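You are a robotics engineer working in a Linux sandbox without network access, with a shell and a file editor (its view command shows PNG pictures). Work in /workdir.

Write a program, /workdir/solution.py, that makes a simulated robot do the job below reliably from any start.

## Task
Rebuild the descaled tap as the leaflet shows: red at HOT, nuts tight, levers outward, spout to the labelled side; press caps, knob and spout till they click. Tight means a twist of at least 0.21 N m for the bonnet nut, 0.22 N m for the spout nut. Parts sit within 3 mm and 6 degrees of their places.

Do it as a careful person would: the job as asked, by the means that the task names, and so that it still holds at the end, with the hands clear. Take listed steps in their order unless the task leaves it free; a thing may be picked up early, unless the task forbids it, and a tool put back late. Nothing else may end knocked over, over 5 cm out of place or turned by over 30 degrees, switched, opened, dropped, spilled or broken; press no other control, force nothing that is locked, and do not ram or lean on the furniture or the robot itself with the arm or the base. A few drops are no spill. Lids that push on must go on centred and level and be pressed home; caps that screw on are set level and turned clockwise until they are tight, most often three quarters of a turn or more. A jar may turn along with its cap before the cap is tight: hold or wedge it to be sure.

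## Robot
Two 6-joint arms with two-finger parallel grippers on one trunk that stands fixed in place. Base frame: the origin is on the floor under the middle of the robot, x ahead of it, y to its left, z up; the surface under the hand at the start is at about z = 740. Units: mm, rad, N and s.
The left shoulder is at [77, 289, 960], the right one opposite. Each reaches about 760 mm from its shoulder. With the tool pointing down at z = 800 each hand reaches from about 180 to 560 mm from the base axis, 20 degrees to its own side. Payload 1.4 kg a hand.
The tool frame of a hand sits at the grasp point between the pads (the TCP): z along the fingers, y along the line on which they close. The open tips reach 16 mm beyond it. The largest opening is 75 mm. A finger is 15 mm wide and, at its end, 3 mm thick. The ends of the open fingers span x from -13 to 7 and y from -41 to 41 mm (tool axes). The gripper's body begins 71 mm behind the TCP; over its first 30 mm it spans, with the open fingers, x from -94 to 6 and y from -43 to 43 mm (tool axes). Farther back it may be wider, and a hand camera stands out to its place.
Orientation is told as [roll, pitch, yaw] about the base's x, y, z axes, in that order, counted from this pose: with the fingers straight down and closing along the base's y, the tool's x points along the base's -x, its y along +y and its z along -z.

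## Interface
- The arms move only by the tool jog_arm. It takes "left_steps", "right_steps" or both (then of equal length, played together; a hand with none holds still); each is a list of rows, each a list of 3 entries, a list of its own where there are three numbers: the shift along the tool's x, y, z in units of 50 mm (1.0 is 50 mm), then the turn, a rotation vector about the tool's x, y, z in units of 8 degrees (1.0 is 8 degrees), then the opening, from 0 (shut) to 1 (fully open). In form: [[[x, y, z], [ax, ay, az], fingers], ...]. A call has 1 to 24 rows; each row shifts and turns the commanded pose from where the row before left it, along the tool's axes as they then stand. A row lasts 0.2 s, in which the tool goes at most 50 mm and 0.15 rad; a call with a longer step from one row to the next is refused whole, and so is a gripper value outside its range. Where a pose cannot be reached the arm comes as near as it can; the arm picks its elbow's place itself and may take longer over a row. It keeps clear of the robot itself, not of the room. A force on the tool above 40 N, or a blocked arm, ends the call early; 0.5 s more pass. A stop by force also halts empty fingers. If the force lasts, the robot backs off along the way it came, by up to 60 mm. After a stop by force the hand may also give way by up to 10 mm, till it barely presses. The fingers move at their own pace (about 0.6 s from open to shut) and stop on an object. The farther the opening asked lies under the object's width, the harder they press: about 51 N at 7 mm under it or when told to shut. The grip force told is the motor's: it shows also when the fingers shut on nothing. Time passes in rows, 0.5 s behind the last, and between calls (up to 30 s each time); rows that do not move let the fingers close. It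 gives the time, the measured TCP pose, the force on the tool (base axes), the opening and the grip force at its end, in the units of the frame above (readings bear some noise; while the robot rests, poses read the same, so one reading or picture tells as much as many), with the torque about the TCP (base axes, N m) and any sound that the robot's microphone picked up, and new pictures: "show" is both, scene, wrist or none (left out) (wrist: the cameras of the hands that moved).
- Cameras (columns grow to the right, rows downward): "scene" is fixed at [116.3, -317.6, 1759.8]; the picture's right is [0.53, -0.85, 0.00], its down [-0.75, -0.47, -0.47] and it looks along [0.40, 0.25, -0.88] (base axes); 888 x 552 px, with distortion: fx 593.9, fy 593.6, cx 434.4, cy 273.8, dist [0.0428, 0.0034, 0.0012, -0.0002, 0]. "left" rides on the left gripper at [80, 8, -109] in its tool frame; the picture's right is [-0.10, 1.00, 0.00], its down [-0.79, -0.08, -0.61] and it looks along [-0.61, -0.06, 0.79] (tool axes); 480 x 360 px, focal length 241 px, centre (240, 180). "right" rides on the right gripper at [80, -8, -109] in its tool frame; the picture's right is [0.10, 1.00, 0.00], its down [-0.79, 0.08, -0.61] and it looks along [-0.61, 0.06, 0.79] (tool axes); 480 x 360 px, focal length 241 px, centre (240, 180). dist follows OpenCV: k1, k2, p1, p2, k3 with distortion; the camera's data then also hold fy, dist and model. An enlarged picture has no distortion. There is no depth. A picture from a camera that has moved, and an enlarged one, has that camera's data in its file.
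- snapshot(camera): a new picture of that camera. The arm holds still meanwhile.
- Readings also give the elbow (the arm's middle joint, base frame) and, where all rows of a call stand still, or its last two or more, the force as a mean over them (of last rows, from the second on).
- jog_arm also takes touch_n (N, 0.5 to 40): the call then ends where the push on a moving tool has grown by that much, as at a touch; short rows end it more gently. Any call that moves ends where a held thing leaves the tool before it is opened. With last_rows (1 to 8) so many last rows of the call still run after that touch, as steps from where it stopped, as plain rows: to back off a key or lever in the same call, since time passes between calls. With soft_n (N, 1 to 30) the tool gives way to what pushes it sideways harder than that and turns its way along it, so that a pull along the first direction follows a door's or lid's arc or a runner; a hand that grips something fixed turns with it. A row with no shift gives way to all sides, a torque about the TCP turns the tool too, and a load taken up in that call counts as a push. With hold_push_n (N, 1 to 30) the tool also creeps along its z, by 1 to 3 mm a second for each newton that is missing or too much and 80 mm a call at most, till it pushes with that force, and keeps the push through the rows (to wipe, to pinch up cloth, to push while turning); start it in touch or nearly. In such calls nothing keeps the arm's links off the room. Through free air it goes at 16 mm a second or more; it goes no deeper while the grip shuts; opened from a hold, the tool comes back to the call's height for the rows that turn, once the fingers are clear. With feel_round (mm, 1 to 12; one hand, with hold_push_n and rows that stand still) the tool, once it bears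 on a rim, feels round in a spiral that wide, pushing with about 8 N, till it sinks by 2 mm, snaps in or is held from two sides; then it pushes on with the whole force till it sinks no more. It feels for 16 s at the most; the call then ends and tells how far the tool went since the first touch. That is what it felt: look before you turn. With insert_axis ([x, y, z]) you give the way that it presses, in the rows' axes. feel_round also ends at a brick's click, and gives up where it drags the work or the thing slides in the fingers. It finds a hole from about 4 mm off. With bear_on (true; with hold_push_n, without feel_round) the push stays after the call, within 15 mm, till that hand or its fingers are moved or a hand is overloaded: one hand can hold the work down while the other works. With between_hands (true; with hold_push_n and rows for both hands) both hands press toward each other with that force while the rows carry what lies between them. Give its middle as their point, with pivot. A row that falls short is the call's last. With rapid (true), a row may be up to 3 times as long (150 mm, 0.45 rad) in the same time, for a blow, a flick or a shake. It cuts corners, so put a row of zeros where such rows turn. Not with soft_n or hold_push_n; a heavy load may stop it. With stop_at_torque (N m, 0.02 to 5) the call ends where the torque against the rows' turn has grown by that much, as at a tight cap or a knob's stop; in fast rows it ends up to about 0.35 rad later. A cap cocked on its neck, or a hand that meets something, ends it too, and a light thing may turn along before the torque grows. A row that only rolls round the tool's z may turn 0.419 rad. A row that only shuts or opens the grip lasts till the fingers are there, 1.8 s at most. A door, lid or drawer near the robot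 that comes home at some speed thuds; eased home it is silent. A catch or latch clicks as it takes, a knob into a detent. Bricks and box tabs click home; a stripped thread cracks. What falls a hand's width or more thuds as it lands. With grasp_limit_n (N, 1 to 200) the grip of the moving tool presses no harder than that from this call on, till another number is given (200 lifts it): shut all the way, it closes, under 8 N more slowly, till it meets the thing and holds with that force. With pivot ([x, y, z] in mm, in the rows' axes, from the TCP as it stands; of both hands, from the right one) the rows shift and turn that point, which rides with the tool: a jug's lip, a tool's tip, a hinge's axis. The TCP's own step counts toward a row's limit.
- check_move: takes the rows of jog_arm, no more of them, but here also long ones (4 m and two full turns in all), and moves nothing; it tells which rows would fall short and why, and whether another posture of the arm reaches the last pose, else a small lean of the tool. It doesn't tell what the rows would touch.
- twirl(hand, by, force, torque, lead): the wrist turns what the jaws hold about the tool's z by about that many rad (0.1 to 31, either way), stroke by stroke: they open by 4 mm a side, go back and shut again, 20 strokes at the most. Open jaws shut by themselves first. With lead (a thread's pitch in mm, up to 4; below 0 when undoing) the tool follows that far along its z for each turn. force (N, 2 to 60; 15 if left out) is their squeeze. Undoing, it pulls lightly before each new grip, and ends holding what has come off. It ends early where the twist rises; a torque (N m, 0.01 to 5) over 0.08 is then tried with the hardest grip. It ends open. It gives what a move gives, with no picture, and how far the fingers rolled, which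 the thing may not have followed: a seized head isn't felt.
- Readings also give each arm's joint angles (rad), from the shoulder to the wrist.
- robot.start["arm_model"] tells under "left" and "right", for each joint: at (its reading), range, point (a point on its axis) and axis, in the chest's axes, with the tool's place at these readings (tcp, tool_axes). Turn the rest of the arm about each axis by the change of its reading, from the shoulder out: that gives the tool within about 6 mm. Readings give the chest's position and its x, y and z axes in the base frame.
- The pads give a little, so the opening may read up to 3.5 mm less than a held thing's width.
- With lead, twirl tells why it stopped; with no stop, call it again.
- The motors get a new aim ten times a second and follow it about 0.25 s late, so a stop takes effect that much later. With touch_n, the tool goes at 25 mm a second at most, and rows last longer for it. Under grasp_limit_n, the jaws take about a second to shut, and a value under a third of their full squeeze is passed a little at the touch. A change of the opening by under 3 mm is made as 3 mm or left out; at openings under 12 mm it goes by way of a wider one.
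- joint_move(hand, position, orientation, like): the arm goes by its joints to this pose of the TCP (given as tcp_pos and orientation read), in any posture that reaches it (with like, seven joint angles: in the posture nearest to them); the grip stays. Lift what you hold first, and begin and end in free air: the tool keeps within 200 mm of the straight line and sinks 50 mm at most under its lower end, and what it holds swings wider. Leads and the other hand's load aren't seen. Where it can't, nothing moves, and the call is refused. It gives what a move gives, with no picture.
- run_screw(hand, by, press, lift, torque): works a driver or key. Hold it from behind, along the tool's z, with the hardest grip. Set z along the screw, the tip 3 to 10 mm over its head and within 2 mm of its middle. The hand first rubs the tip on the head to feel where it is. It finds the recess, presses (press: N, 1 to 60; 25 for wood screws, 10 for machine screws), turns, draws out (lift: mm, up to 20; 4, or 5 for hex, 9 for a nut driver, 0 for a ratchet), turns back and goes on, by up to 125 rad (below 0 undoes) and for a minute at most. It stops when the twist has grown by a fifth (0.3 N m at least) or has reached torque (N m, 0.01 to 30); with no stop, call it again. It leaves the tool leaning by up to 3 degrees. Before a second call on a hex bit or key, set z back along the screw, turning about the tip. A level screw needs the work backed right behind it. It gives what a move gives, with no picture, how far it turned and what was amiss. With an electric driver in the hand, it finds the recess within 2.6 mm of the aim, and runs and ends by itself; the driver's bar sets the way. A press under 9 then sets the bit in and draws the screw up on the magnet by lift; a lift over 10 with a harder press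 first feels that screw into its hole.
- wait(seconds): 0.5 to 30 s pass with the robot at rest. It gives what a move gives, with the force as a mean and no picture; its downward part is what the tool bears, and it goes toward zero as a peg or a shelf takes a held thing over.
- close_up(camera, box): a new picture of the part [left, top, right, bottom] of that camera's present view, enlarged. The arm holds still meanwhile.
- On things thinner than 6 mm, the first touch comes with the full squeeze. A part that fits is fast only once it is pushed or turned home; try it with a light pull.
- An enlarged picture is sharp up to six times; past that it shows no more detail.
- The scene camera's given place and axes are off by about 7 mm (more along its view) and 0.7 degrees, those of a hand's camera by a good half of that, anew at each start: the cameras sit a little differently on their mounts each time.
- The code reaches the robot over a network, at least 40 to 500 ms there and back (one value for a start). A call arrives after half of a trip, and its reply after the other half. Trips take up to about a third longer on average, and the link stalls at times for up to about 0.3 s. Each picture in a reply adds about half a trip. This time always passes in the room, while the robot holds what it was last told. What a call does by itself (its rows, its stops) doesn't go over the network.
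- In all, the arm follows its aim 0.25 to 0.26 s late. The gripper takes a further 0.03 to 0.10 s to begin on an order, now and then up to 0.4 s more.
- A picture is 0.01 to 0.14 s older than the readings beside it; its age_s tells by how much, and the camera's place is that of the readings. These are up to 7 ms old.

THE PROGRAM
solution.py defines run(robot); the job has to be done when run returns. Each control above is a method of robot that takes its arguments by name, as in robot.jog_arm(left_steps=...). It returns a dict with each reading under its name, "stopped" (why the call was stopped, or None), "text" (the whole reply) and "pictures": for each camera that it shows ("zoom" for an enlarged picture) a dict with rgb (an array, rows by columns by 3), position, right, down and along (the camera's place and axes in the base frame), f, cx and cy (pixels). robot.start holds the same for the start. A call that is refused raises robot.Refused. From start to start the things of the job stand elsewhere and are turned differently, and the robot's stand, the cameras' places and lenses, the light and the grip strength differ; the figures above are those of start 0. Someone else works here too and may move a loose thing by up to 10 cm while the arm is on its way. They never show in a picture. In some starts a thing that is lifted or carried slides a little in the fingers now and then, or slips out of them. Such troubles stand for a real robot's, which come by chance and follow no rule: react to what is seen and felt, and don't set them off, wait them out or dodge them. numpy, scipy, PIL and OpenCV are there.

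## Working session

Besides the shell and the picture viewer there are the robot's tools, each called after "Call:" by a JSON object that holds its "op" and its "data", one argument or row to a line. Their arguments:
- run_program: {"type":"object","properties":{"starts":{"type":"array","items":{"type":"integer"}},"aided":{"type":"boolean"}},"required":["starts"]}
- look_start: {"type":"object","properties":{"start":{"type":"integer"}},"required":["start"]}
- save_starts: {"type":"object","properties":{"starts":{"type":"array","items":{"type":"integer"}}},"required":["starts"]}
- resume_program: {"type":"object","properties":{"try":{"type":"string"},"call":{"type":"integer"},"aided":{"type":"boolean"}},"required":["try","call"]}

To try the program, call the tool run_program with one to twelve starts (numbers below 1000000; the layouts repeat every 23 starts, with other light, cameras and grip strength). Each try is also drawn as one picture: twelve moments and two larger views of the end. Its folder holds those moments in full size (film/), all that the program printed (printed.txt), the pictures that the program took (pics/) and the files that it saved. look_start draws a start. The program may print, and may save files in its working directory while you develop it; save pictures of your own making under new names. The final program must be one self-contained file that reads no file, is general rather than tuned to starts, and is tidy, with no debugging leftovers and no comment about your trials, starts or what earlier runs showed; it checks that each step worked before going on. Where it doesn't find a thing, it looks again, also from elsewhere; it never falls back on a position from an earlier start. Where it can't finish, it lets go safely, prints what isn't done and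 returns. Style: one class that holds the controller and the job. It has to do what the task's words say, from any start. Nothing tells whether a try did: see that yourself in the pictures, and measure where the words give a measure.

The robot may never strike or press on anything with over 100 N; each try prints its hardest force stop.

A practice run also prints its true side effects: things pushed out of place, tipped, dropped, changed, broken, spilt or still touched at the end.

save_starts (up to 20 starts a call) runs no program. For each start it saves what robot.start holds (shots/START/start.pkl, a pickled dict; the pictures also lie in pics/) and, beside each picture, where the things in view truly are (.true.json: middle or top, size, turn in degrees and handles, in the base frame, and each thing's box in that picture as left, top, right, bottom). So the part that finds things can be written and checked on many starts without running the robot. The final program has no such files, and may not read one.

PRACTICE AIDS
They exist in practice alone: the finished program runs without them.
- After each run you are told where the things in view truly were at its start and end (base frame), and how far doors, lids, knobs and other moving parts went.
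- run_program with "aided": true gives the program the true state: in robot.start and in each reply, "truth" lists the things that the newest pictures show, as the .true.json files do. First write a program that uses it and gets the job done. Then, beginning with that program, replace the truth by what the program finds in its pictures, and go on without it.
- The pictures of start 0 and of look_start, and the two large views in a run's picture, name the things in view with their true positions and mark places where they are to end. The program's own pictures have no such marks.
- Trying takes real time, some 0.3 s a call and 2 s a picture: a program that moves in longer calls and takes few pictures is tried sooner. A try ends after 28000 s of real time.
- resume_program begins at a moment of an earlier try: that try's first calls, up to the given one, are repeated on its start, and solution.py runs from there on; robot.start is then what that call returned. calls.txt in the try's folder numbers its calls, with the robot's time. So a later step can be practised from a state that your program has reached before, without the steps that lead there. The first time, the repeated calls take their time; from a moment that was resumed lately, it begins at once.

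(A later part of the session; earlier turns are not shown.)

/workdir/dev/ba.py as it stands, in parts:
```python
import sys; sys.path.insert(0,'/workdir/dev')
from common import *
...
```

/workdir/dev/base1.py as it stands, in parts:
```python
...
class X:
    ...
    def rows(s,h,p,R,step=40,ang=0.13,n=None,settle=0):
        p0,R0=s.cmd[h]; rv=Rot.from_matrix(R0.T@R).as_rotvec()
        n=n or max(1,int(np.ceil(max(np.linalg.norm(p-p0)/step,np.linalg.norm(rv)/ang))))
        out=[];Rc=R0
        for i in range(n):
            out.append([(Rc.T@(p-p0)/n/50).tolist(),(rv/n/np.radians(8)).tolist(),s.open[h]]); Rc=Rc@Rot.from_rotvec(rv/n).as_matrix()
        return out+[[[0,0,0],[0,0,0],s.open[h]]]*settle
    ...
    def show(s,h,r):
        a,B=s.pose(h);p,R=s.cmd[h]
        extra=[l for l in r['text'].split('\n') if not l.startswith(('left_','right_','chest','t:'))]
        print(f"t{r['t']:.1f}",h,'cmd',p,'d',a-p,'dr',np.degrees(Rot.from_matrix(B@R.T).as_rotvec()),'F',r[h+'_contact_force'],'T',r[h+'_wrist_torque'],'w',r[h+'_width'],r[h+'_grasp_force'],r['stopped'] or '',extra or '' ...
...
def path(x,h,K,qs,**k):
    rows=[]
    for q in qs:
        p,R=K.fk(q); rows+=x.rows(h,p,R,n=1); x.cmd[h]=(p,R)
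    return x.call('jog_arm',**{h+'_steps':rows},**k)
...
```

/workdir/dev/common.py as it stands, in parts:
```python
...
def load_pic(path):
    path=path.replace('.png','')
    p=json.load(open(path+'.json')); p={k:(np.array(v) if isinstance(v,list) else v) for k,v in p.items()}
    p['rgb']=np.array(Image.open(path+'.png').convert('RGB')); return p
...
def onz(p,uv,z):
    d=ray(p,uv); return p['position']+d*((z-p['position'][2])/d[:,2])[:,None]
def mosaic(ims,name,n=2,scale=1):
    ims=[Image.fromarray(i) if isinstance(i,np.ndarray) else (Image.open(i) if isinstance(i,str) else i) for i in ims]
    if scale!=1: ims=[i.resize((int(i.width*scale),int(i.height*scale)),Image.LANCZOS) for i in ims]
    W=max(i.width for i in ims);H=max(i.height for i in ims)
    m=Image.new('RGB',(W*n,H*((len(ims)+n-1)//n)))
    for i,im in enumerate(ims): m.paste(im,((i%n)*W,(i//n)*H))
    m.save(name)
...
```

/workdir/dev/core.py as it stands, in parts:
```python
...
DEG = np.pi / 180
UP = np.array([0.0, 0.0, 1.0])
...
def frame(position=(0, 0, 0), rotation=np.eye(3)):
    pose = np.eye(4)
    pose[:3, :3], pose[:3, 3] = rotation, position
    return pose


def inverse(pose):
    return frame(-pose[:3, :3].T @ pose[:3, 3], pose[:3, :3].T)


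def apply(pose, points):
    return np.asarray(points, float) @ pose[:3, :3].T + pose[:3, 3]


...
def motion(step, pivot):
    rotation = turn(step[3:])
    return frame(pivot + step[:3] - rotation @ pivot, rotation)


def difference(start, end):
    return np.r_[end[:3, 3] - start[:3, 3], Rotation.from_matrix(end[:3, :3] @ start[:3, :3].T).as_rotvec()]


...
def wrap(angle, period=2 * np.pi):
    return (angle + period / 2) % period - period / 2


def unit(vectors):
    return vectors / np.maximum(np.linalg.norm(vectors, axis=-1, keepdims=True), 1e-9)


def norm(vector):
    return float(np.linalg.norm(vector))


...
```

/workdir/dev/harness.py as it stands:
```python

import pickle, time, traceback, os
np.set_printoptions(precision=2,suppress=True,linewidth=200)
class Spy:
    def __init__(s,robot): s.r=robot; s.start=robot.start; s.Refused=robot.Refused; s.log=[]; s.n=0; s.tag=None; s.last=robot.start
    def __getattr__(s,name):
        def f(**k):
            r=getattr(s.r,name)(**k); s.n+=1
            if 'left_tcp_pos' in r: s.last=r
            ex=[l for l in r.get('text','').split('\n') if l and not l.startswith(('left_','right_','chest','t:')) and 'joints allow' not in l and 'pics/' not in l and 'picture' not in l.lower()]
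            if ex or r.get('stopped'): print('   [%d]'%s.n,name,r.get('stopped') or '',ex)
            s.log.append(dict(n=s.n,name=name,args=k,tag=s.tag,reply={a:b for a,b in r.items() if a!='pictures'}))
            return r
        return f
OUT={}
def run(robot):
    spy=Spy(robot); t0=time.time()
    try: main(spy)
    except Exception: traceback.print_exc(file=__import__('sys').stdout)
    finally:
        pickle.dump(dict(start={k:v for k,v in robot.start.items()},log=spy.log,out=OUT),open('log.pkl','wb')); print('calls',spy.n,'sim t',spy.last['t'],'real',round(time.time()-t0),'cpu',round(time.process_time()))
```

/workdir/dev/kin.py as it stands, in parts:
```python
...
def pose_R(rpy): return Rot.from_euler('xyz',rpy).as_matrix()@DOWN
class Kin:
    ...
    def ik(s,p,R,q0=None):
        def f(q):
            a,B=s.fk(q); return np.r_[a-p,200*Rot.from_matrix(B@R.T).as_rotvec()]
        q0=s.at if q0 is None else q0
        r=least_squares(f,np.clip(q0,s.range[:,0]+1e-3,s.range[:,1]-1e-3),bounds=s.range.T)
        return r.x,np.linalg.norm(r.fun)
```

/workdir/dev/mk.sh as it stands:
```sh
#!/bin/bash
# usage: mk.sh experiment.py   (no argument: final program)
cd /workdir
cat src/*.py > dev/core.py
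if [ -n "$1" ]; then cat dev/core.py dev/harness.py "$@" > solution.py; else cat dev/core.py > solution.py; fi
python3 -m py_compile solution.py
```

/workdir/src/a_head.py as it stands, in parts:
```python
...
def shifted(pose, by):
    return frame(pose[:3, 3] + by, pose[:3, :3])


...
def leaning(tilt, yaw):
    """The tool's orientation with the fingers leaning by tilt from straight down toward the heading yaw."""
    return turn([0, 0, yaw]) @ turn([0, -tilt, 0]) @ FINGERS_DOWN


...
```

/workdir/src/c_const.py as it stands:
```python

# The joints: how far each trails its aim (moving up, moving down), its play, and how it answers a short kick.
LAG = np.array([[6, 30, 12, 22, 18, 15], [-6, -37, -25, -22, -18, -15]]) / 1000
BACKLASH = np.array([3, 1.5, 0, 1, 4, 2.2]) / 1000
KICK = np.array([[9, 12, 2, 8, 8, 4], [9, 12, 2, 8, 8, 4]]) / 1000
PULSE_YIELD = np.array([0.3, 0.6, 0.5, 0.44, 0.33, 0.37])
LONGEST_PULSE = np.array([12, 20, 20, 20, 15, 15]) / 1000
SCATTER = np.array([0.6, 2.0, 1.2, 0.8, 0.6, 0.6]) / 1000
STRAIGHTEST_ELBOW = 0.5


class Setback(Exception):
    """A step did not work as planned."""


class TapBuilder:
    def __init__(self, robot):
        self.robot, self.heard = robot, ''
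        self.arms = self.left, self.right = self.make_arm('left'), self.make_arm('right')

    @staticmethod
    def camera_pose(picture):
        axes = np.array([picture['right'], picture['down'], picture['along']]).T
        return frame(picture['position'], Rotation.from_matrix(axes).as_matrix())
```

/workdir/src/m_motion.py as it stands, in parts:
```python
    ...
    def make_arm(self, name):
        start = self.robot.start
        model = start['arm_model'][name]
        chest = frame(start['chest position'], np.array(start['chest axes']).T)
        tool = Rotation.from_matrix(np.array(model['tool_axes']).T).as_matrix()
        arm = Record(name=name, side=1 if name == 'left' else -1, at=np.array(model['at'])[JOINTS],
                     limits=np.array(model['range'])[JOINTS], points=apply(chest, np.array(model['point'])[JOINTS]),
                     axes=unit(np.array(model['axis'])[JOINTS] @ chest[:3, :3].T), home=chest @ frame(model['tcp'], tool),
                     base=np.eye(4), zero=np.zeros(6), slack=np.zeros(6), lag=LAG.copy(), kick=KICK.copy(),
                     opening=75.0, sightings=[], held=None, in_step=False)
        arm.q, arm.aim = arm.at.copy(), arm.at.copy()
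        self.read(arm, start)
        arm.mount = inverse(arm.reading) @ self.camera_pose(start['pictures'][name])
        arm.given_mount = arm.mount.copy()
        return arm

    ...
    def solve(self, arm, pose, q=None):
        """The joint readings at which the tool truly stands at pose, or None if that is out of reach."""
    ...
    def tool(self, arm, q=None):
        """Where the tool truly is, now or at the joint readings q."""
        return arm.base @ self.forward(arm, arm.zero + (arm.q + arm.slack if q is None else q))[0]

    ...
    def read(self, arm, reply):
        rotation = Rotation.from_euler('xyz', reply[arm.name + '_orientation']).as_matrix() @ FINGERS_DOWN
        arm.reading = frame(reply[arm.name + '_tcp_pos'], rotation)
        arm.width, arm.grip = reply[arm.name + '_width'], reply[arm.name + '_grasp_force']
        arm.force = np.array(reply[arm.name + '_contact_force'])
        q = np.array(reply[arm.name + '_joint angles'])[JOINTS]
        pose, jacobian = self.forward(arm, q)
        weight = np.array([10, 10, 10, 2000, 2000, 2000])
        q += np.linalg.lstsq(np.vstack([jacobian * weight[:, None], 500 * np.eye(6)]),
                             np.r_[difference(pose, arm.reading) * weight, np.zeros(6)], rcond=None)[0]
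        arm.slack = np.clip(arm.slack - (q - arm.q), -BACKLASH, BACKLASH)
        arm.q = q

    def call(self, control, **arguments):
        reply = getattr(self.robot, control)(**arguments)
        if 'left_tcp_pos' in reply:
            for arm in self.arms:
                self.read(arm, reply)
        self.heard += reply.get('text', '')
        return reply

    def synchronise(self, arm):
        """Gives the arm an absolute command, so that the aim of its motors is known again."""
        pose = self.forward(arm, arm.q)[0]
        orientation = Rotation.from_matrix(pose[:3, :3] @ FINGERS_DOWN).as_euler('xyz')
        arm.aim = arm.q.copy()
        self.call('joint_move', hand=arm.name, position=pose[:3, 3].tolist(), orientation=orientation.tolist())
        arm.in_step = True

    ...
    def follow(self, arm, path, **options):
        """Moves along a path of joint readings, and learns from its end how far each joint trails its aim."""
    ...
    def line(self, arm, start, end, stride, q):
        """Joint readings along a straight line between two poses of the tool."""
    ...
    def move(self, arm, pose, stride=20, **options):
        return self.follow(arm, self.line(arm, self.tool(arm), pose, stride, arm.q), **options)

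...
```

View /workdir/m1.png

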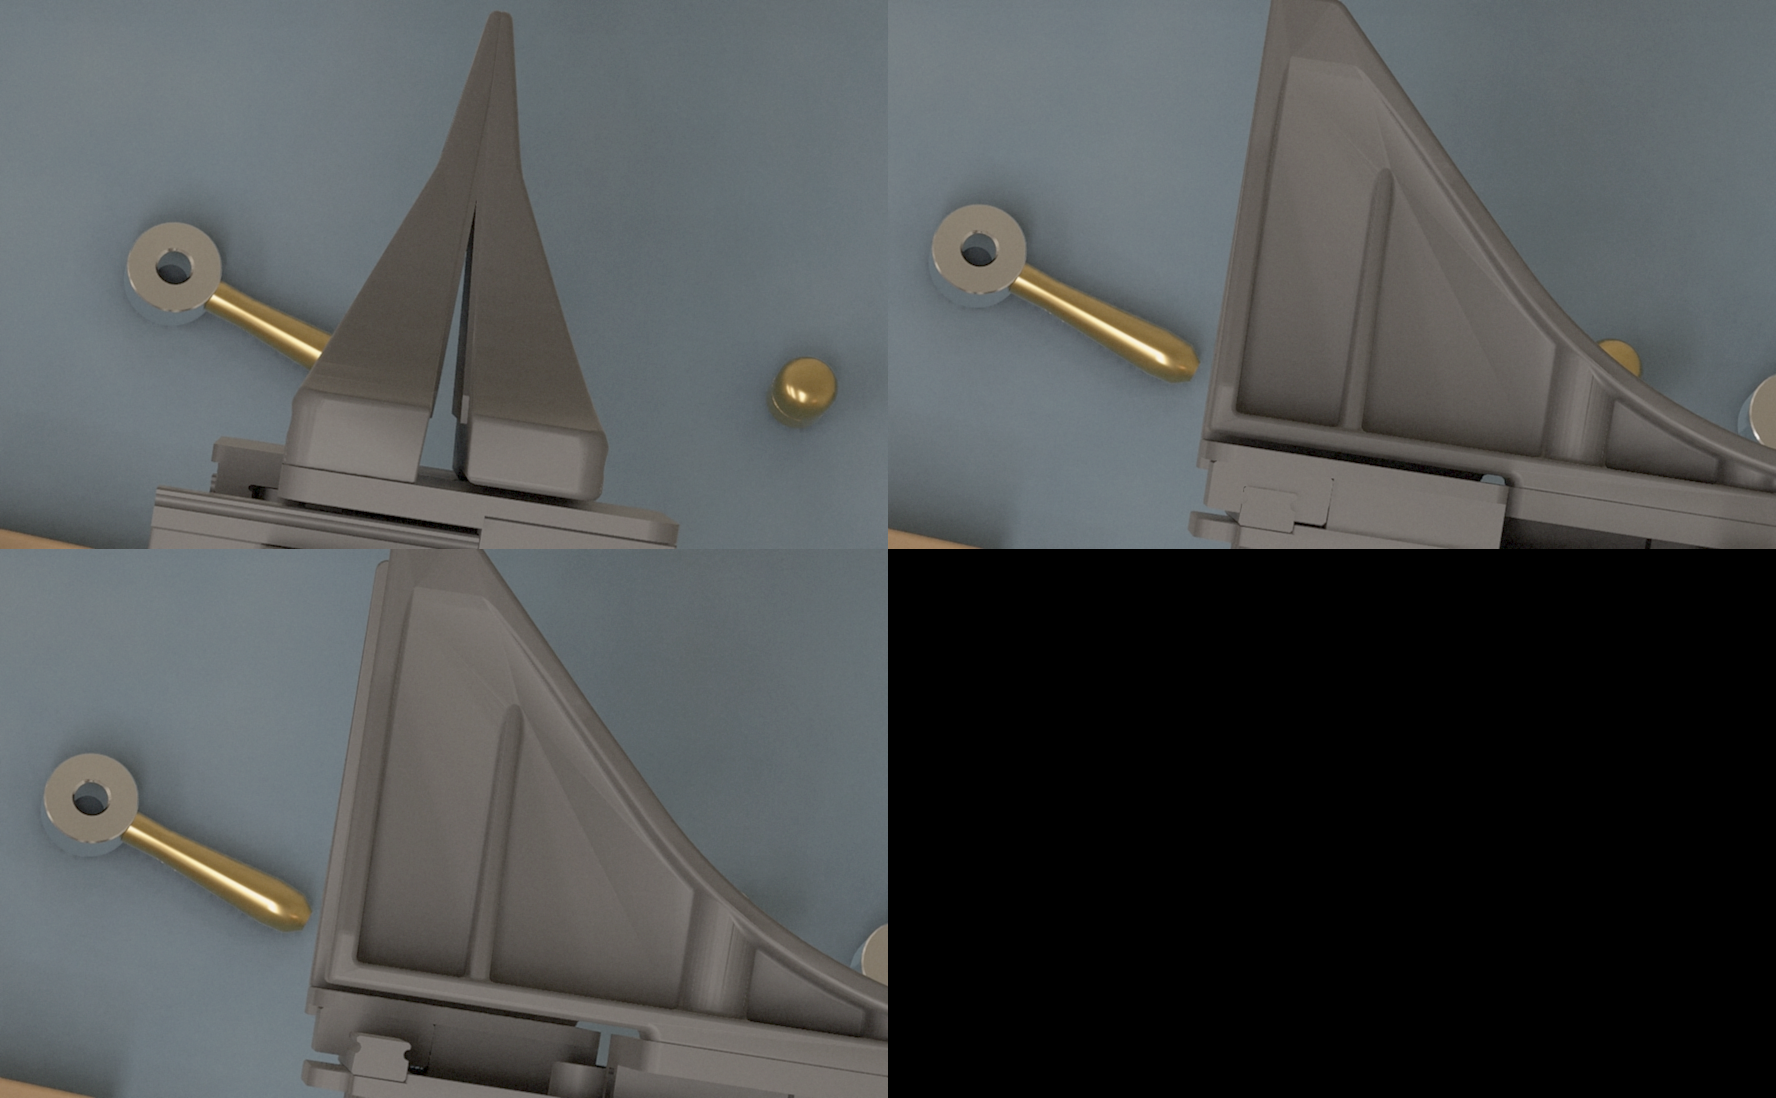

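```bash
cd /workdir && python3 - <<'E'
import sys; sys.path.insert(0,'dev')
from common import *
from kin import *
np.set_printoptions(precision=1,suppress=True,linewidth=200)
L=pickle.load(open('runs/009_start4/log.pkl','rb'))
K=Kin(L['start'],'right')
for e in L['log'][28:42]:
    r=e['reply'];qj=np.array(r['right_joint angles'])[[0,1,3,4,5,6]]
    q,_=K.ik(np.array(r['right_tcp_pos']),pose_R(r['right_orientation']),qj)
    print(e['n'],r['right_tcp_pos'],r['right_orientation'],qj*1000,(q-qj)*1000,r['left_tcp_pos'],r['left_joint angles'][:2])
E
```

```text
29 [507.0, -399.4, 866.0] [-0.009, -0.412, -0.126] [-220.  571. 1557.  604. 1541.  -87.] [-0.2 -1.5  1.2 -1.4  0.9  0.2] [263.7, 404.8, 989.8] [-0.442, 0.007]
30 [505.4, -398.6, 863.5] [-0.009, -0.407, -0.125] [-220.  571. 1567.  599. 1541.  -86.] [ 0.9 -0.8 -0.6 -0.3  1.4 -0.8] [263.7, 404.8, 989.8] [-0.442, 0.007]
31 [505.5, -398.5, 863.6] [-0.009, -0.408, -0.125] [-220.  569. 1567.  599. 1541.  -86.] [ 1.1  0.6  0.2 -1.5  1.4 -0.6] [263.7, 404.8, 989.8] [-0.442, 0.007]
32 [511.1, -399.7, 869.0] [-0.011, -0.426, -0.126] [-220.  569. 1550.  599. 1541.  -86.] [ 1.4  0.6 -0.9 -1.4  2.4  1.3] [263.7, 404.9, 989.8] [-0.442, 0.007]
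33 [503.5, -398.4, 860.5] [-0.005, -0.386, -0.127] [-220.  585. 1550.  621. 1541.  -87.] [-0.2 -0.6  1.7 -0.4 -0.5  0.2] [264.1, 405.0, 990.1] [-0.442, 0.007]
34 [504.2, -399.6, 860.9] [-0.005, -0.389, -0.129] [-223.  585. 1550.  618. 1541.  -87.] [ 0.4 -0.1 -0.3  1.  -0.8 -0. ] [264.1, 405.0, 990.1] [-0.442, 0.007]
35 [506.4, -399.5, 862.0] [-0.007, -0.4, -0.127] [-222.  583. 1550.  611. 1541.  -87.] [ 1.  -0.7  1.8 -2.6  0.  -0. ] [264.1, 405.0, 990.1] [-0.442, 0.009]
36 [506.8, -399.3, 862.8] [-0.007, -0.402, -0.127] [-220.  581. 1550.  611. 1541.  -86.] [-0.4 -0.1  1.  -2.5  0.1 -0.4] [264.1, 405.0, 990.1] [-0.442, 0.009]
37 [508.0, -399.5, 866.8] [-0.007, -0.41, -0.128] [-222.  572. 1548.  611. 1541.  -86.] [ 1.5  2.  -0.8  0.2 -0.2  0.7] [264.1, 405.1, 990.1] [-0.442, 0.009]
38 [506.3, -399.3, 865.2] [-0.007, -0.405, -0.127] [-222.  572. 1553.  611. 1541.  -87.] [ 1.2  1.7  0.2 -0.4 -0.3  0.4] [264.1, 405.1, 990.1] [-0.442, 0.009]
39 [421.4, -225.2, 900.7] [0.002, -0.445, 0.166] [ 206.  180. 1969.  548. 1587.   37.] [ 1.6  0.3 -1.9  1.4 -0.5  0.1] [264.1, 405.1, 990.2] [-0.442, 0.009]
40 [421.5, -228.2, 849.1] [-0.005, -0.434, 0.173] [ 201.  271. 2079.  360. 1587.   24.] [ 0.4  0.1 -3.1  0.8  0.6  1.4] [264.2, 405.1, 990.2] [-0.442, 0.009]
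41 [424.0, -228.8, 852.6] [-0.005, -0.45, 0.167] [ 197.  262. 2077.  354. 1588.   26.] [ 2.  -0.7  0.3 -0.8  1.5  2.4] [264.2, 405.1, 990.2] [-0.442, 0.009]
42 [403.6, -373.2, 903.5] [-0.002, -0.503, -0.166] [-215.   66. 2100.  473. 1548.  -42.] [ 1.2  1.4  0.8 -2.4  1.6 -0.3] [264.2, 405.1, 990.2] [-0.442, 0.009]
```

```bash
cd /workdir && python3 - <<'E'
import re
s=open('src/m_motion.py').read()
s=s.replace("weight = np.array([10, 10, 10, 2000, 2000, 2000])","weight = np.array([3, 3, 3, 1000, 1000, 1000])").replace("500 * np.eye(6)]),","1400 * np.eye(6)]),")
open('src/m_motion.py','w').write(s)
E
cat > src/b_solids.py <<'E'

# --------------------------------------------------------------------------------------------------------------- solids
# A solid tells which of its edges may show from an eye point (as points and tangents), and which points lie inside it.

def segment(start, end, spacing=2.0):
    start, end = np.array(start, float), np.array(end, float)
    count = int(np.clip(norm(end - start) / spacing, 2, 30))
    points = start + (np.arange(count)[:, None] + 0.5) / count * (end - start)
    return np.hstack([points, np.tile(unit(end - start), (count, 1))])


def circle(radius, z):
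    count = int(np.clip(3 * radius, 20, 56))
    angles = (np.arange(count) + 0.5) * 2 * np.pi / count
    c, s = np.cos(angles), np.sin(angles)
    return np.column_stack([radius * c, radius * s, np.full(count, z), -s, c, np.zeros(count)])


def lathe(profile, pose=np.eye(4), sides=0, rims=None, flanks=True):
    """A body of revolution.  The (r, z) profile runs up the outside; with sides, its widest part is a prism."""
    profile = np.array(profile, float)
    widest, low, high = profile[:, 0].max(), profile[:, 1].min(), profile[:, 1].max()
    section = np.zeros((int(10 * (high - low)) + 5, int(10 * widest) + 5), np.uint8)
    cv2.fillPoly(section, [np.round(10 * (profile - [0, low]) + [0, 2]).astype(np.int32)], 1)
    section = cv2.erode(section, np.ones((3, 3), np.uint8)) > 0
    angles = (np.arange(sides + 1) + 0.5) * 2 * np.pi / max(sides, 1)
    corners = np.column_stack([np.cos(angles), np.sin(angles)]) * widest / np.cos(np.pi / max(sides, 3))
    fixed = [np.zeros((0, 6))]
    for r, z in profile if rims is None else profile[rims]:
        if sides and r == widest:
            fixed += [segment([*a, z], [*b, z]) for a, b in zip(corners, corners[1:])]
        elif r > 0:
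            fixed.append(circle(r, z))
    walls = [(a, b) for a, b in zip(profile, profile[1:]) if flanks and b[1] - a[1] > 2]

    def edges(eye):
        found = list(fixed)
        for (r0, z0), (r1, z1) in walls:
            if sides and r0 == r1 == widest:
                found += [segment([*a, z0], [*a, z1]) for a in corners[1:]]
                continue
            cosine = (r0 + (r1 - r0) / (z1 - z0) * (eye[2] - z0)) / max(np.hypot(*eye[:2]), 1e-6)
            for sign in (1, -1) if abs(cosine) < 0.95 else ():
                angle = np.arctan2(eye[1], eye[0]) + sign * np.arccos(cosine)
                way = np.array([np.cos(angle), np.sin(angle)])
                found.append(segment([*(r0 * way), z0], [*(r1 * way), z1], 1.5))
        return np.vstack(found)

    def inside(p):
        r = np.hypot(p[..., 0], p[..., 1])
        if sides:
            flat = r * np.cos(wrap(np.arctan2(p[..., 1], p[..., 0]), 2 * np.pi / sides))
            r = np.maximum(flat, np.minimum(r, widest - 1))
        return section[np.clip(10 * (p[..., 2] - low) + 2.5, 0, len(section) - 1).astype(int),
                       np.minimum(10 * r + 0.5, section.shape[1] - 1).astype(int)]

    reach = 1.16 * widest
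    return Record(pose=pose, edges=edges, inside=inside, low=np.array([-reach, -reach, low]),
                  high=np.array([reach, reach, high]))


def rod(start, end, radius):
    """A cylinder of which only the flanks show."""
    way = np.array(end, float) - start
    rotation = Rotation.align_vectors([way], [UP])[0].as_matrix()
    return lathe([(0, 0), (radius, 0), (radius, norm(way)), (0, norm(way))], frame(start, rotation), rims=[])


def block(low, high, lines=()):
    """A box that hides what is behind it, and shows the given lines."""
    low, high = np.array(low, float), np.array(high, float)
    fixed = np.vstack([np.zeros((0, 6))] + [segment(a, b, 4) for a, b in lines])
    return Record(pose=np.eye(4), edges=lambda eye: fixed, low=low, high=high,
                  inside=lambda p: ((p > low + 0.1) & (p < high - 0.1)).all(-1))


def board(x, y, z, rounding):
    """A board with rounded edges that lies on the table."""
    half, middle = np.array([x, y, z / 2]) - rounding, np.array([0, 0, z / 2])
    solids = []
    for along, first, second in np.eye(3), np.eye(3)[[1, 2, 0]], np.eye(3)[[2, 0, 1]]:
        solids.append(block(middle - half - rounding * along, middle + half + rounding * along))
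        for corner in first + second, first - second, second - first, -first - second:
            solids.append(rod(middle + half * (corner - along), middle + half * (corner + along), rounding))
    return solids


def fingers(width):
    """The gripper at an opening, in the tool's frame."""
    def thickness(z):
        return np.interp(z, [-60, -13, 16], [27, 8, 2.3])

    def inside(p):
        x, y, z = p[..., 0], np.abs(p[..., 1]) - width / 2, p[..., 2]
        return (x < 8) & (x > 0.925 * (z - 16) - 7) & (z < 17) & (y > 0.2) & (y < thickness(z) + 1.5)

    return [Record(pose=np.eye(4), edges=None, inside=inside, low=np.array([-80, low, -62]),
                   high=np.array([8, low + 30, 17])) for low in (width / 2, -width / 2 - 30)
            ] + [block([-94, -70, -100], [14, 70, -62])]


def hidden(points, eye, bodies):
    """Which points the bodies hide from the eye."""
    result = np.zeros(len(points), bool)
    for body in bodies:
        for solid in body.solids:
            local = inverse(body.pose @ solid.pose)
            start = apply(local, points)
            ray = apply(local, eye) - start
            ray[np.abs(ray) < 1e-9] = 1e-9
            a, b = (solid.low - start) / ray, (solid.high - start) / ray
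            near, far = np.maximum(np.minimum(a, b).max(1), 0), np.minimum(np.maximum(a, b).min(1), 1)
            hit = np.flatnonzero((near < far) & ~result)
            if len(hit):
                steps = near[hit, None] + (far - near)[hit, None] * np.linspace(0.02, 0.98, 32)
                result[hit] = solid.inside(start[hit, None] + ray[hit, None] * steps[..., None]).any(1)
    return result


# ------------------------------------------------------------------------------------------------------------- pictures

def project(view, points):
    local = (points - view.pose[:3, 3]) @ view.pose[:3, :3]
    return local[..., :2] / np.maximum(local[..., 2:], 1) * view.f + view.centre


def in_picture(view, pixels, margin=3):
    return ((pixels > margin) & (pixels < np.array(view.image.shape[1::-1]) - 1 - margin)).all(-1)


def pixels_per_mm(view, point):
    return view.f / max((point - view.pose[:3, 3]) @ view.pose[:3, 2], 1)


def normals(view, edges):
    along = project(view, edges[:, :3] + 0.1 * edges[:, 3:]) - project(view, edges[:, :3])
    return unit(along[:, ::-1] * [1, -1])


def move_edges(pose, edges):
    return np.hstack([apply(pose, edges[:, :3]), edges[:, 3:] @ pose[:3, :3].T])


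def outline(view, bodies, others=()):
    """The edges of the bodies that show in a view, when the other bodies stand there too."""
    eye, edges = view.pose[:3, 3], []
    for body in bodies:
        for solid in body.solids:
            pose = body.pose @ solid.pose
            edges.append(move_edges(pose, solid.edges(apply(inverse(pose), eye))))
    edges = np.vstack(edges)
    edges = edges[in_picture(view, project(view, edges[:, :3]))]
    return edges[~hidden(edges[:, :3], eye, [*bodies, *others])]


def edge_maps(view, blur):
    """How much each pixel looks like an edge, for eight directions of its normal."""
    blur = max(1.0, round(2 * blur) / 2)
    if blur not in view.maps:
        gx, gy = (cv2.Sobel(view.image, cv2.CV_32F, *way) / 8 for way in ((1, 0), (0, 1)))
        across = [np.linalg.norm(gx * np.cos(a) + gy * np.sin(a), axis=2) for a in np.arange(8, dtype='f') * np.pi / 8]
        maps = [np.maximum(across[i] - 1.5 * across[(i + 4) % 8] - 0.5, 0) for i in range(8)]
        view.maps[blur] = np.stack([cv2.GaussianBlur(m / (m + 3), (0, 0), blur) for m in maps]) * np.hypot(1, blur / 1.5)
    return view.maps[blur]


def rate(view, edges, motions, blur):
    """How well the edges match the picture after each of the motions."""
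    maps = edge_maps(view, blur)
    normal = normals(view, edges)
    direction = np.round(np.arctan2(normal[:, 1], normal[:, 0]) / np.pi * 8).astype(int) % 8
    moved = edges[:, :3] @ motions[:, :3, :3].transpose(0, 2, 1) + motions[:, None, :3, 3]
    pixels = np.clip(project(view, moved) + 0.5, 0, [maps.shape[2] - 1, maps.shape[1] - 1]).astype(int)
    return maps[direction, pixels[..., 1], pixels[..., 0]].mean(1)


def nearest_edges(view, pixels, normal, reach):
    """Looks along each normal for a strong edge close by.  Returns the offsets and strengths."""
    offsets = np.arange(-reach - 1, reach + 1.01, 0.5)
    profile = 0
    for aside in (-1.5, 0, 1.5):
        at = (pixels[:, None] + normal[:, None] * offsets[:, None] + aside * normal[:, None, ::-1] * [1, -1]).astype('f')
        profile = profile + cv2.remap(view.image, at[..., 0], at[..., 1], cv2.INTER_CUBIC, borderMode=cv2.BORDER_REPLICATE)
    slope = np.linalg.norm(profile[:, 2:] - profile[:, :-2], axis=2) / 3
    before, middle, after, offsets = slope[:, :-2], slope[:, 1:-1], slope[:, 2:], offsets[2:-2]
    merit = (middle >= before) & (middle > after) & (middle > 1.2)
    merit = merit * np.sqrt(middle) * np.exp(-0.5 * (offsets / (0.6 * reach)) ** 2)
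    best = np.arange(len(pixels)), merit.argmax(1)
    a, b, c = before[best], middle[best], after[best]
    return offsets[best[1]] + 0.25 * (a - c) / np.minimum(a - 2 * b + c, -1e-6), b * (merit[best] > 0)


def align(sights, pivot, spread, reaches, start=np.eye(4)):
    """Finds the rigid motion that lays edges onto their pictures.  sights are (view, edges); spread is how far each of
    the six numbers of the motion may be expected to go.  Returns the motion, its information and the matched share."""
    prior, moved, share = np.diag(1 / np.square(spread)), start, 0.0
    information = prior
    sights = [(view, edges) for view, edges in sights if len(edges)]
    for reach in reaches if sights else ():
        matches = []
        for view, edges in sights:
            now = move_edges(moved, edges)
            pixels, normal = project(view, now[:, :3]), normals(view, now)
            offset, strength = nearest_edges(view, pixels, normal, reach * view.grain)
            matches.append((view, edges[:, :3], normal, pixels + normal * offset[:, None], strength / (strength + 3)))
        for _ in range(4):
            step = difference(frame(pivot), moved @ frame(pivot))
            information, pull, hits = prior.copy(), -prior @ step, []
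            for view, points, normal, seen, trust in matches:
                points = apply(moved, points)
                pixels, depth = project(view, points), (points - view.pose[:3, 3]) @ view.pose[:3, 2]
                error = ((seen - pixels) * normal).sum(1) / view.grain
                slope = np.column_stack([normal * view.f, -((pixels - view.centre) * normal).sum(1)])
                slope = slope @ view.pose[:3, :3].T / (depth[:, None] * view.grain)
                jacobian = np.hstack([slope, np.cross(points - apply(moved, pivot), slope)])
                weight = trust / (1 + (3.5 * error / reach) ** 2) / (0.5 * reach) ** 2
                information += jacobian.T @ (jacobian * weight[:, None])
                pull += jacobian.T @ (weight * error)
                hits.append((np.abs(error) < 0.8) & (trust > 0))
            moved = motion(np.linalg.solve(information, pull), apply(moved, pivot)) @ moved
            share = float(np.concatenate(hits).mean())
    return moved, information, share

E
cat > src/b_tap.py <<'E'

# --------------------------------------------------------------------------------------------------------------- models
# The tap's frame stands on the table under the middle post, with -x toward the labels.

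SIDE_POST = 76.0
GUIDE = 33.0


def tap_solids():
    solids = board(58, 130, 30.3, 2.5) + [block([-42, -95, 30], [42, 95, 49.5])]
    for side in (1, -1):
        corners = [(-58.1, side * y, z) for y, z in ((56, 9.7), (96, 9.7), (96, 23.7), (56, 23.7), (56, 9.7))]
        solids += [block([0, 0, 0], [1, 1, 1], zip(corners, corners[1:])),
                   lathe([(0, 49), (4.2, 49), (4.2, 50), (0, 50)], frame([-32, side * 61, 0]), rims=[2]),
                   lathe([(0, 50), (12.8, 50), (12.8, 79.6), (12.6, 80), (9.9, 80), (8.7, 78.9), (8.7, 58), (0, 58)],
                         frame([0, side * SIDE_POST, 0]), rims=[3, 5])]
    return solids + [
        lathe([(0, 50), (12.8, 50), (12.8, 66), (8.8, 66), (8.8, 79.3), (8.3, 80), (6, 80), (5.05, 79), (5.05, 58), (0, 58)],
              rims=[2, 4, 7]),
        lathe([(0, 50), (6.75, 50), (6.75, 68), (4, 68), (3.15, 67.2), (3.15, 50)], frame([GUIDE, 0, 0]), rims=[2, 4])]

E
cat > src/n_see.py <<'E'
    # ---------------------------------------------------------------------------------------------------------- seeing

    @staticmethod
    def make_view(picture, pose):
        rgb = picture['rgb']
        if 'dist' in picture:
            given, plain = (np.array([[picture['f'], 0, picture['cx'] - 0.5], [0, fy, picture['cy'] - 0.5], [0, 0, 1]])
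                            for fy in (picture.get('fy', picture['f']), picture['f']))
            rgb = cv2.undistort(rgb, given, np.array(picture['dist'], float), None, plain)
        image = cv2.GaussianBlur(rgb.astype('f'), (0, 0), 0.8)
        image = 130 * ((image + 8) / (np.median(image) + 8)) ** 0.7
        return Record(rgb=rgb, image=image.astype('f'), pose=pose, f=picture['f'], maps={}, grain=1.0,
                      centre=np.array([picture['cx'], picture['cy']]) - 0.5)

    def camera(self, arm):
        return self.scene_camera if arm is None else self.tool(arm) @ arm.mount

    def look(self, arm=None, at=None, span=0.0):
        """A picture from a hand's camera, or the scene's: all of it, or span mm round a point."""
        name = arm.name if arm else 'scene'
        if at is None:
            return self.make_view(self.call('snapshot', camera=name)['pictures'][name], self.camera(arm))
        lens = self.robot.start['pictures'][name]
        size = np.array(lens['rgb'].shape[1::-1])
        whole = Record(pose=self.camera(arm), f=lens['f'], centre=np.array([lens['cx'], lens['cy']]))
        half = size * np.clip(span * pixels_per_mm(whole, at) / size[1], 1 / 6, 1) / 2
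        middle = np.clip(project(whole, at), half, size - half)
        box = np.round(np.r_[middle - half, middle + half]).astype(int).tolist()
        view = self.make_view(self.call('close_up', camera=name, box=box)['pictures']['zoom'], whole.pose)
        view.grain = np.sqrt(view.f / lens['f'])
        return view

    def in_the_way(self, arm):
        """The gripper and what it holds, as bodies."""
        return [Record(pose=self.tool(arm), solids=fingers(arm.width))] if arm else []

    def locate_camera(self, arm, view, rough=False):
        """Corrects a view's pose by the tap in its picture.  Returns the information gained, or None."""
        pivot, before = apply(view.pose, [0, 0, 150]), view.pose
        edges = outline(view, [self.tap], self.in_the_way(arm))
        if len(edges) < 60:
            return None
        spread, moved = np.array([3, 3, 3, 0.015, 0.015, 0.015]), np.eye(4)
        if rough:
            steps = np.arange(-9, 9.1, 0.6) * DEG
            turns = np.stack(np.meshgrid(steps, steps, steps[1::2]), -1).reshape(-1, 3) @ before[:3, :3].T
            motions = np.tile(np.eye(4), (len(turns), 1, 1))
            motions[:, :3, :3] = Rotation.from_rotvec(turns).as_matrix()
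            motions[:, :3, 3] = before[:3, 3] - motions[:, :3, :3] @ before[:3, 3]
            moved, spread = motions[rate(view, edges[::2], motions, 2.5).argmax()], 6 * spread
        moved = align([(view, edges)], pivot, spread, (10, 8, 6, 4) if rough else (6, 4), moved)[0]
        view.pose = inverse(moved) @ before
        edges = outline(view, [self.tap], self.in_the_way(arm))
        moved, information, share = align([(view, edges)], pivot, spread, (3, 2, 1.5))
        view.pose, view.share = inverse(moved) @ view.pose, share
        if share < 0.55:
            view.pose = before
            return None
        return information

    def calibrate(self, arm, view, information):
        """Adds a sighting of the tap, and refits the arm's base, joint zeros and camera to all of them."""
        root = np.linalg.cholesky(np.linalg.inv(np.linalg.inv(information) + np.diag(np.square(MODEL_ERROR)))).T
        arm.sightings = arm.sightings[:8] + arm.sightings[8:][-15:] + [(arm.q + arm.slack, view.pose, root)]
        ahead = frame([0, 0, 150])

        def adopt(x):
            arm.zero, arm.base = x[:6], motion(x[6:12], arm.points[0])
            arm.mount = motion(x[12:], np.zeros(3)) @ arm.given_mount

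        def misfit(scaled):
            adopt(scaled * CALIBRATION_SPREAD)
            return np.concatenate([scaled] + [root @ difference(self.tool(arm, q) @ arm.mount @ ahead, seen @ ahead)
                                              for q, seen, root in arm.sightings])

        arm.fit = least_squares(misfit, arm.fit, loss='soft_l1', f_scale=2.0, max_nfev=8).x
        adopt(arm.fit * CALIBRATION_SPREAD)

E
python3 - <<'E'
s=open('/workdir/src/c_const.py').read()
s=s.replace("STRAIGHTEST_ELBOW = 0.5\n","""STRAIGHTEST_ELBOW = 0.5

# How far an arm's joint zeros, base and camera may be off, and what a calibrated arm still misses.
CALIBRATION_SPREAD = np.r_[[0.03] * 6, 7, 7, 1.5, 0.002, 0.002, 0.01, 2.5, 2.5, 2.5, [0.005] * 3]
MODEL_ERROR = np.array([0.8, 0.8, 0.8, 0.004, 0.004, 0.004])
""")
s=s.replace("        self.arms = self.left","        self.scene_camera = self.camera_pose(robot.start['pictures']['scene'])\n        self.arms = self.left")
open('/workdir/src/c_const.py','w').write(s)
s=open('/workdir/src/m_motion.py').read()
s=s.replace("sightings=[], held","sightings=[], fit=np.zeros(18), held")
open('/workdir/src/m_motion.py','w').write(s)
E
cat > dev/viz.py <<'E'
import sys; sys.path.insert(0,'/workdir/dev')
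from core import *
from common import mosaic, plots, load_pic
import pickle, time, glob, json
np.set_printoptions(precision=2,suppress=True,linewidth=200)
class Fake:
    def __init__(s,start): s.start=start
def bright(rgb): 
    g=np.median(rgb); return np.clip(255*(rgb/255.)**(np.log(.5)/np.log(max(g,20)/255)),0,255).astype(np.uint8)
def over(view,edges=(),k=1,cols=((0,255,0),(255,0,255),(255,255,0)),text='',crop=None,flip=False):
    im=cv2.resize(bright(view.rgb),None,fx=k,fy=k,interpolation=cv2.INTER_CUBIC)
    for e,c in zip(edges,cols*9):
        for u in project(view,e[:,:3]):
            x,y=((u+.5)*k-.5).round().astype(int)
            if 0<x<im.shape[1] and 0<y<im.shape[0]: im[y-1:y+1,x-1:x+1]=c
    if crop is not None:
        u=((project(view,crop[0])+.5)*k).astype(int); h=crop[1]; im=np.pad(im,((h,h),(h,h),(0,0))); u=np.clip(u,0,[im.shape[1]-2*h,im.shape[0]-2*h]); im=im[u[1]:u[1]+2*h,u[0]:u[0]+2*h].copy()
    if flip: im=im[::-1,::-1].copy()
    cv2.putText(im,text,(4,14),0,.5,(255,255,255),1,cv2.LINE_AA); return im
E
cat > dev/t4.py <<'E'
from viz import *
ims=[]
for st in (4,2,7):
    L=pickle.load(open(f'runs/007_start{st}/log.pkl','rb')); b=TapBuilder(Fake(L['start'])); b.tap=Record(pose=frame([520,-100,740]),solids=tap_solids())
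    t0=time.time(); rows={'left':[],'right':[]}
    for e in L['log']:
        for a in b.arms: b.read(a,e['read'])
        if e['tag']=='view':
            h=list(e['reply']['pictures'])[0]; a=getattr(b,h); v=b.make_view(e['reply']['pictures'][h],b.camera(a)); p0=v.pose; v.share=0
            I=b.locate_camera(a,v,rough=len(a.sightings)<3)
            d=difference(p0@frame([0,0,150]),v.pose@frame([0,0,150]))
            rows[h].append('%.2f/%.1f'%(v.share,norm(d[:3])))
            if I is not None: b.calibrate(a,v,I)
            if len(rows[h])==1: ims.append(over(v,[outline(v,[b.tap],b.in_the_way(a))]))
    for a in b.arms: print(st,a.name,' '.join(rows[a.name])); print(a.fit)
    print(time.time()-t0)
mosaic(ims,'m1.png',3)
E
dev/mk.sh exp/e1.py; python3 dev/t4.py
```

```text
4 left 0.87/17.0 0.85/2.2 0.89/1.1 0.83/0.7 0.84/2.4 0.88/0.6 0.87/1.5 0.89/0.4 0.90/0.9 0.84/1.6 0.86/0.3 0.86/2.9 0.68/5.3 0.84/1.2 0.86/2.7 0.88/3.1 0.86/1.1 0.84/0.9 0.86/1.0 0.83/1.5 0.81/1.0 0.87/0.4 0.86/0.9 0.83/0.4 0.89/0.8 0.90/1.1 0.86/0.5 0.82/1.0 0.85/1.5 0.86/0.7
[-0.08  0.45 -0.01  1.3  -0.2   1.27  1.25  0.71 -0.32  1.63 -1.34  0.03  0.02  0.77  0.22 -0.16 -0.3  -0.24]
4 right 0.50/0.0 0.89/12.9 0.87/2.8 0.81/1.4 0.80/1.0 0.83/1.0 0.87/1.6 0.90/0.7 0.79/0.5 0.77/0.7 0.87/0.5 0.86/1.0 0.82/0.7 0.84/0.7 0.83/0.8 0.86/0.9 0.56/1.5 0.88/1.4 0.90/2.0 0.83/0.6 0.84/0.9 0.81/2.3 0.85/0.7 0.86/1.3 0.79/0.6 0.83/0.9 0.81/0.4 0.86/0.8 0.84/1.2 0.86/0.7
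[-0.19  0.21  0.01  1.98 -0.78  0.85  1.88 -0.49 -0.67 -1.65 -0.84 -0.06 -0.4  -0.39  0.25 -0.12 -0.08  0.16]
21.636233806610107
2 left 0.86/7.6 0.79/2.3 0.80/2.8 0.80/0.4 0.77/3.7 0.80/0.7 0.78/1.3 0.80/0.9 0.78/1.2 0.76/1.1 0.78/1.2 0.84/2.1 0.56/9.3 0.79/1.1 0.77/1.0 0.81/3.0 0.83/0.8 0.82/1.6 0.81/0.9 0.80/1.6 0.78/0.8 0.77/0.7 0.81/1.6 0.76/1.1 0.81/0.9 0.78/1.8 0.77/0.5 0.77/1.8 0.79/0.5 0.80/0.4
[-0.1   0.45 -0.25 -0.04 -0.1   0.19 -0.34  0.3  -0.01  1.14 -1.04  0.03  0.44  1.06 -1.86 -0.27 -0.23 -0.11]
2 right 0.64/10.2 0.86/2.8 0.82/4.8 0.80/1.5 0.78/1.3 0.82/1.0 0.85/1.7 0.90/1.3 0.79/0.9 0.81/0.6 0.86/0.7 0.81/1.3 0.81/0.4 0.79/0.2 0.84/0.5 0.85/1.0 0.82/0.5 0.82/1.0 0.92/0.9 0.85/1.0 0.84/0.9 0.83/1.6 0.78/1.0 0.84/0.6 0.75/1.2 0.74/0.9 0.79/2.3 0.87/0.7 0.84/0.7 0.83/0.9
[-0.08  0.21  0.16  0.82  0.01 -2.01  1.    0.42 -0.16 -1.7  -1.92 -0.03  0.02 -1.36 -0.78  1.86 -1.29 -0.14]
22.00490975379944
7 left 0.83/15.6 0.83/3.3 0.86/3.2 0.82/0.8 0.82/3.0 0.85/0.7 0.83/1.2 0.84/0.8 0.84/1.1 0.76/1.4 0.86/0.7 0.78/3.0 0.61/7.3 0.79/1.3 0.72/2.7 0.83/3.8 0.86/1.3 0.84/1.0 0.83/0.6 0.82/1.2 0.76/0.7 0.85/0.6 0.84/1.3 0.79/0.8 0.86/0.8 0.86/1.1 0.79/1.0 0.82/1.5 0.86/1.3 0.85/0.7
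[-0.28  0.4  -0.04  1.87 -0.42 -0.68  1.65  0.3  -0.13  1.44 -1.25  0.09 -1.24 -0.15 -0.7  -0.88 -0.09  0.12]
7 right 0.83/8.9 0.86/2.5 0.82/2.4 0.78/1.8 0.78/1.3 0.80/1.3 0.87/1.4 0.88/0.9 0.78/1.2 0.80/0.6 0.86/0.9 0.78/1.8 0.81/0.6 0.80/0.6 0.76/0.8 0.87/0.5 0.76/0.6 0.81/1.6 0.89/0.6 0.82/0.5 0.77/1.4 0.78/2.1 0.79/0.8 0.78/1.0 0.76/1.1 0.75/1.6 0.78/1.7 0.86/0.8 0.86/0.5 0.84/0.3
[-0.01  0.29 -0.13  1.26 -0.24 -0.17  1.04 -0.16 -0.42 -3.21 -1.51  0.    0.44  0.37 -0.93  0.02  0.14 -0.06]
22.963820934295654
```

View /workdir/m1.png

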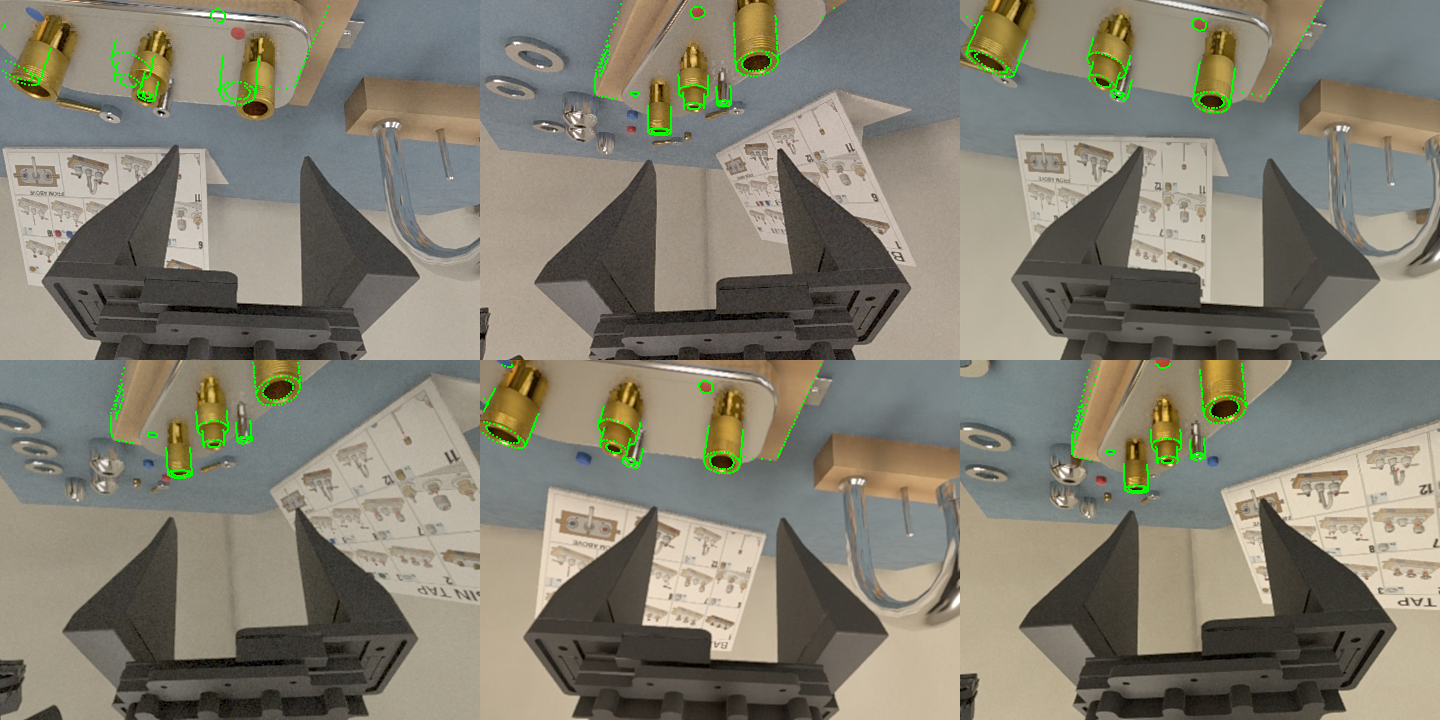

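```bash
cd /workdir && python3 - <<'E'
import sys; sys.path.insert(0,'dev')
from viz import *
from common import onz
R,t=pickle.load(open('dev/scenecams.pkl','rb'))[4]
for f,pts in(('013',[((520,178),760),((335,480),752)]),('015',[((745,130),780)])):
    p=load_pic(f'runs/002_start4/pics/{f}_zoom.png'); p['position']=t;p['right'],p['down'],p['along']=R.T
    for uv,z in pts: print(onz(p,uv,z))
E
cat > exp/lib.py <<'E'
def hop(b,a,T,z=960):
    def high(T):
        H=frame([T[0,3],T[1,3],max(z,T[2,3])],T[:3,:3]); way=unit(np.r_[a.points[0][:2]-T[:2,3],0])
        while b.solve(a,H) is None: H=shifted(H,10*way)
        return H
    A,B=high(b.tool(a)),high(T)
    p=b.line(a,b.tool(a),A,35,a.q); qb=b.solve(a,B); n=int(np.abs(qb-p[-1]).max()/.07)+2
    p+=list(np.linspace(p[-1],qb,n)[1:]); p+=b.line(a,B,T,25,qb); b.follow(a,p)
def heading(a,p): return np.arctan2(p[1]-a.points[0][1],p[0]-a.points[0][0])
def park(b,a): hop(b,a,frame([230,a.side*500,990],leaning(0,a.side*.8)))
def start_up(spy):
    b=TapBuilder(spy); b.tap=Record(pose=frame([520,-100,740]),solids=tap_solids())
    for a in b.arms: b.synchronise(a)
    for a in b.arms: park(b,a)
    return b
def calib(b,a):
    c=b.tap.pose[:3,3]; h=heading(a,c)
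    for i,(tilt,dy,back,z) in enumerate(((5,0,110,150),(0,20,90,130),(20,-20,70,120),(30,0,50,110),(15,15,130,100))):
        y=h+dy*DEG; T=frame(c+[0,0,z]-(back+(50 if a.side>0 else 0))*np.array([np.cos(y),np.sin(y),0]),leaning(tilt*DEG,y))
        if b.solve(a,T) is None: print('skip'); continue
        hop(b,a,T,900); v=b.look(a); p0=v.pose; v.share=0; I=b.locate_camera(a,v,len(a.sightings)<2)
        print(a.name,'%.2f'%v.share,difference(p0@frame([0,0,150]),v.pose@frame([0,0,150]))[:3])
        if I is not None: b.calibrate(a,v,I)
def slim(v): return Record(**{k:x for k,x in vars(v).items() if k not in('image','maps')})
E
cat > exp/e2.py <<'E'
def main(spy):
    b=start_up(spy); OUT['v']=[]
    P={'right':[('ring',378,-322,8),('bell',466,-394,42),('lever',654,-234,13),('cap',553,-404,12),('knob',KX,KY,20),('snut',NX,NY,40),('postR',520,-176,80),('postC',520,-100,80),('guide',553,-100,68)],
       'left':[('washer',407,106,10),('seal',421,46,10),('nut',437,271,14),('cart',585,275,75),('rod',585,165,90),('spout',585,110,60)]}
    for a in b.right,b.left:
        calib(b,a)
        for nm,x,y,h in P[a.name]:
            c=np.array([x,y,740+h*.6 if h<45 else 740+h-12]); hd=heading(a,c); first=True
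            for tilt,dy,back in((5,0,25),(25,-25,20),(40,20,15)):
                if nm in('rod','spout'): back+=70; dy-=15
                if nm=='spout': back+=60
                for t in np.arange(tilt,50,4):
                    R=leaning(t*DEG,hd+dy*DEG); T=frame(np.array([x,y,740+max(h,25)+25])-back*np.array([np.cos(hd+dy*DEG),np.sin(hd+dy*DEG),0]),R)
                    if b.solve(a,T) is not None: break
                else: print('skip',nm); continue
                if first: hop(b,a,T,950)
                else: b.move(a,T)
                first=False
                w=b.look(a); z=b.look(a,c,max(45,min(h*1.6,70)) if nm not in('lever','ring') else 80)
                OUT['v'].append((nm,(x,y),a.name,slim(w),slim(z),b.tool(a)))
        park(b,a)
E
```

```text
[[ 662.5  -375.41  760.  ]]
[[ 533.31 -327.17  752.  ]]
[[ 519.91 -478.62  780.  ]]
```

```bash
cd /workdir && sed -i 's/KX,KY/662,-375/; s/NX,NY/520,-479/' exp/e2.py && sed -i "s/and 'joints allow' not in l/and 'joints allow' not in l and 'of its own' not in l/" dev/harness.py && dev/mk.sh exp/lib.py exp/e2.py
```

```text
(no output)
```

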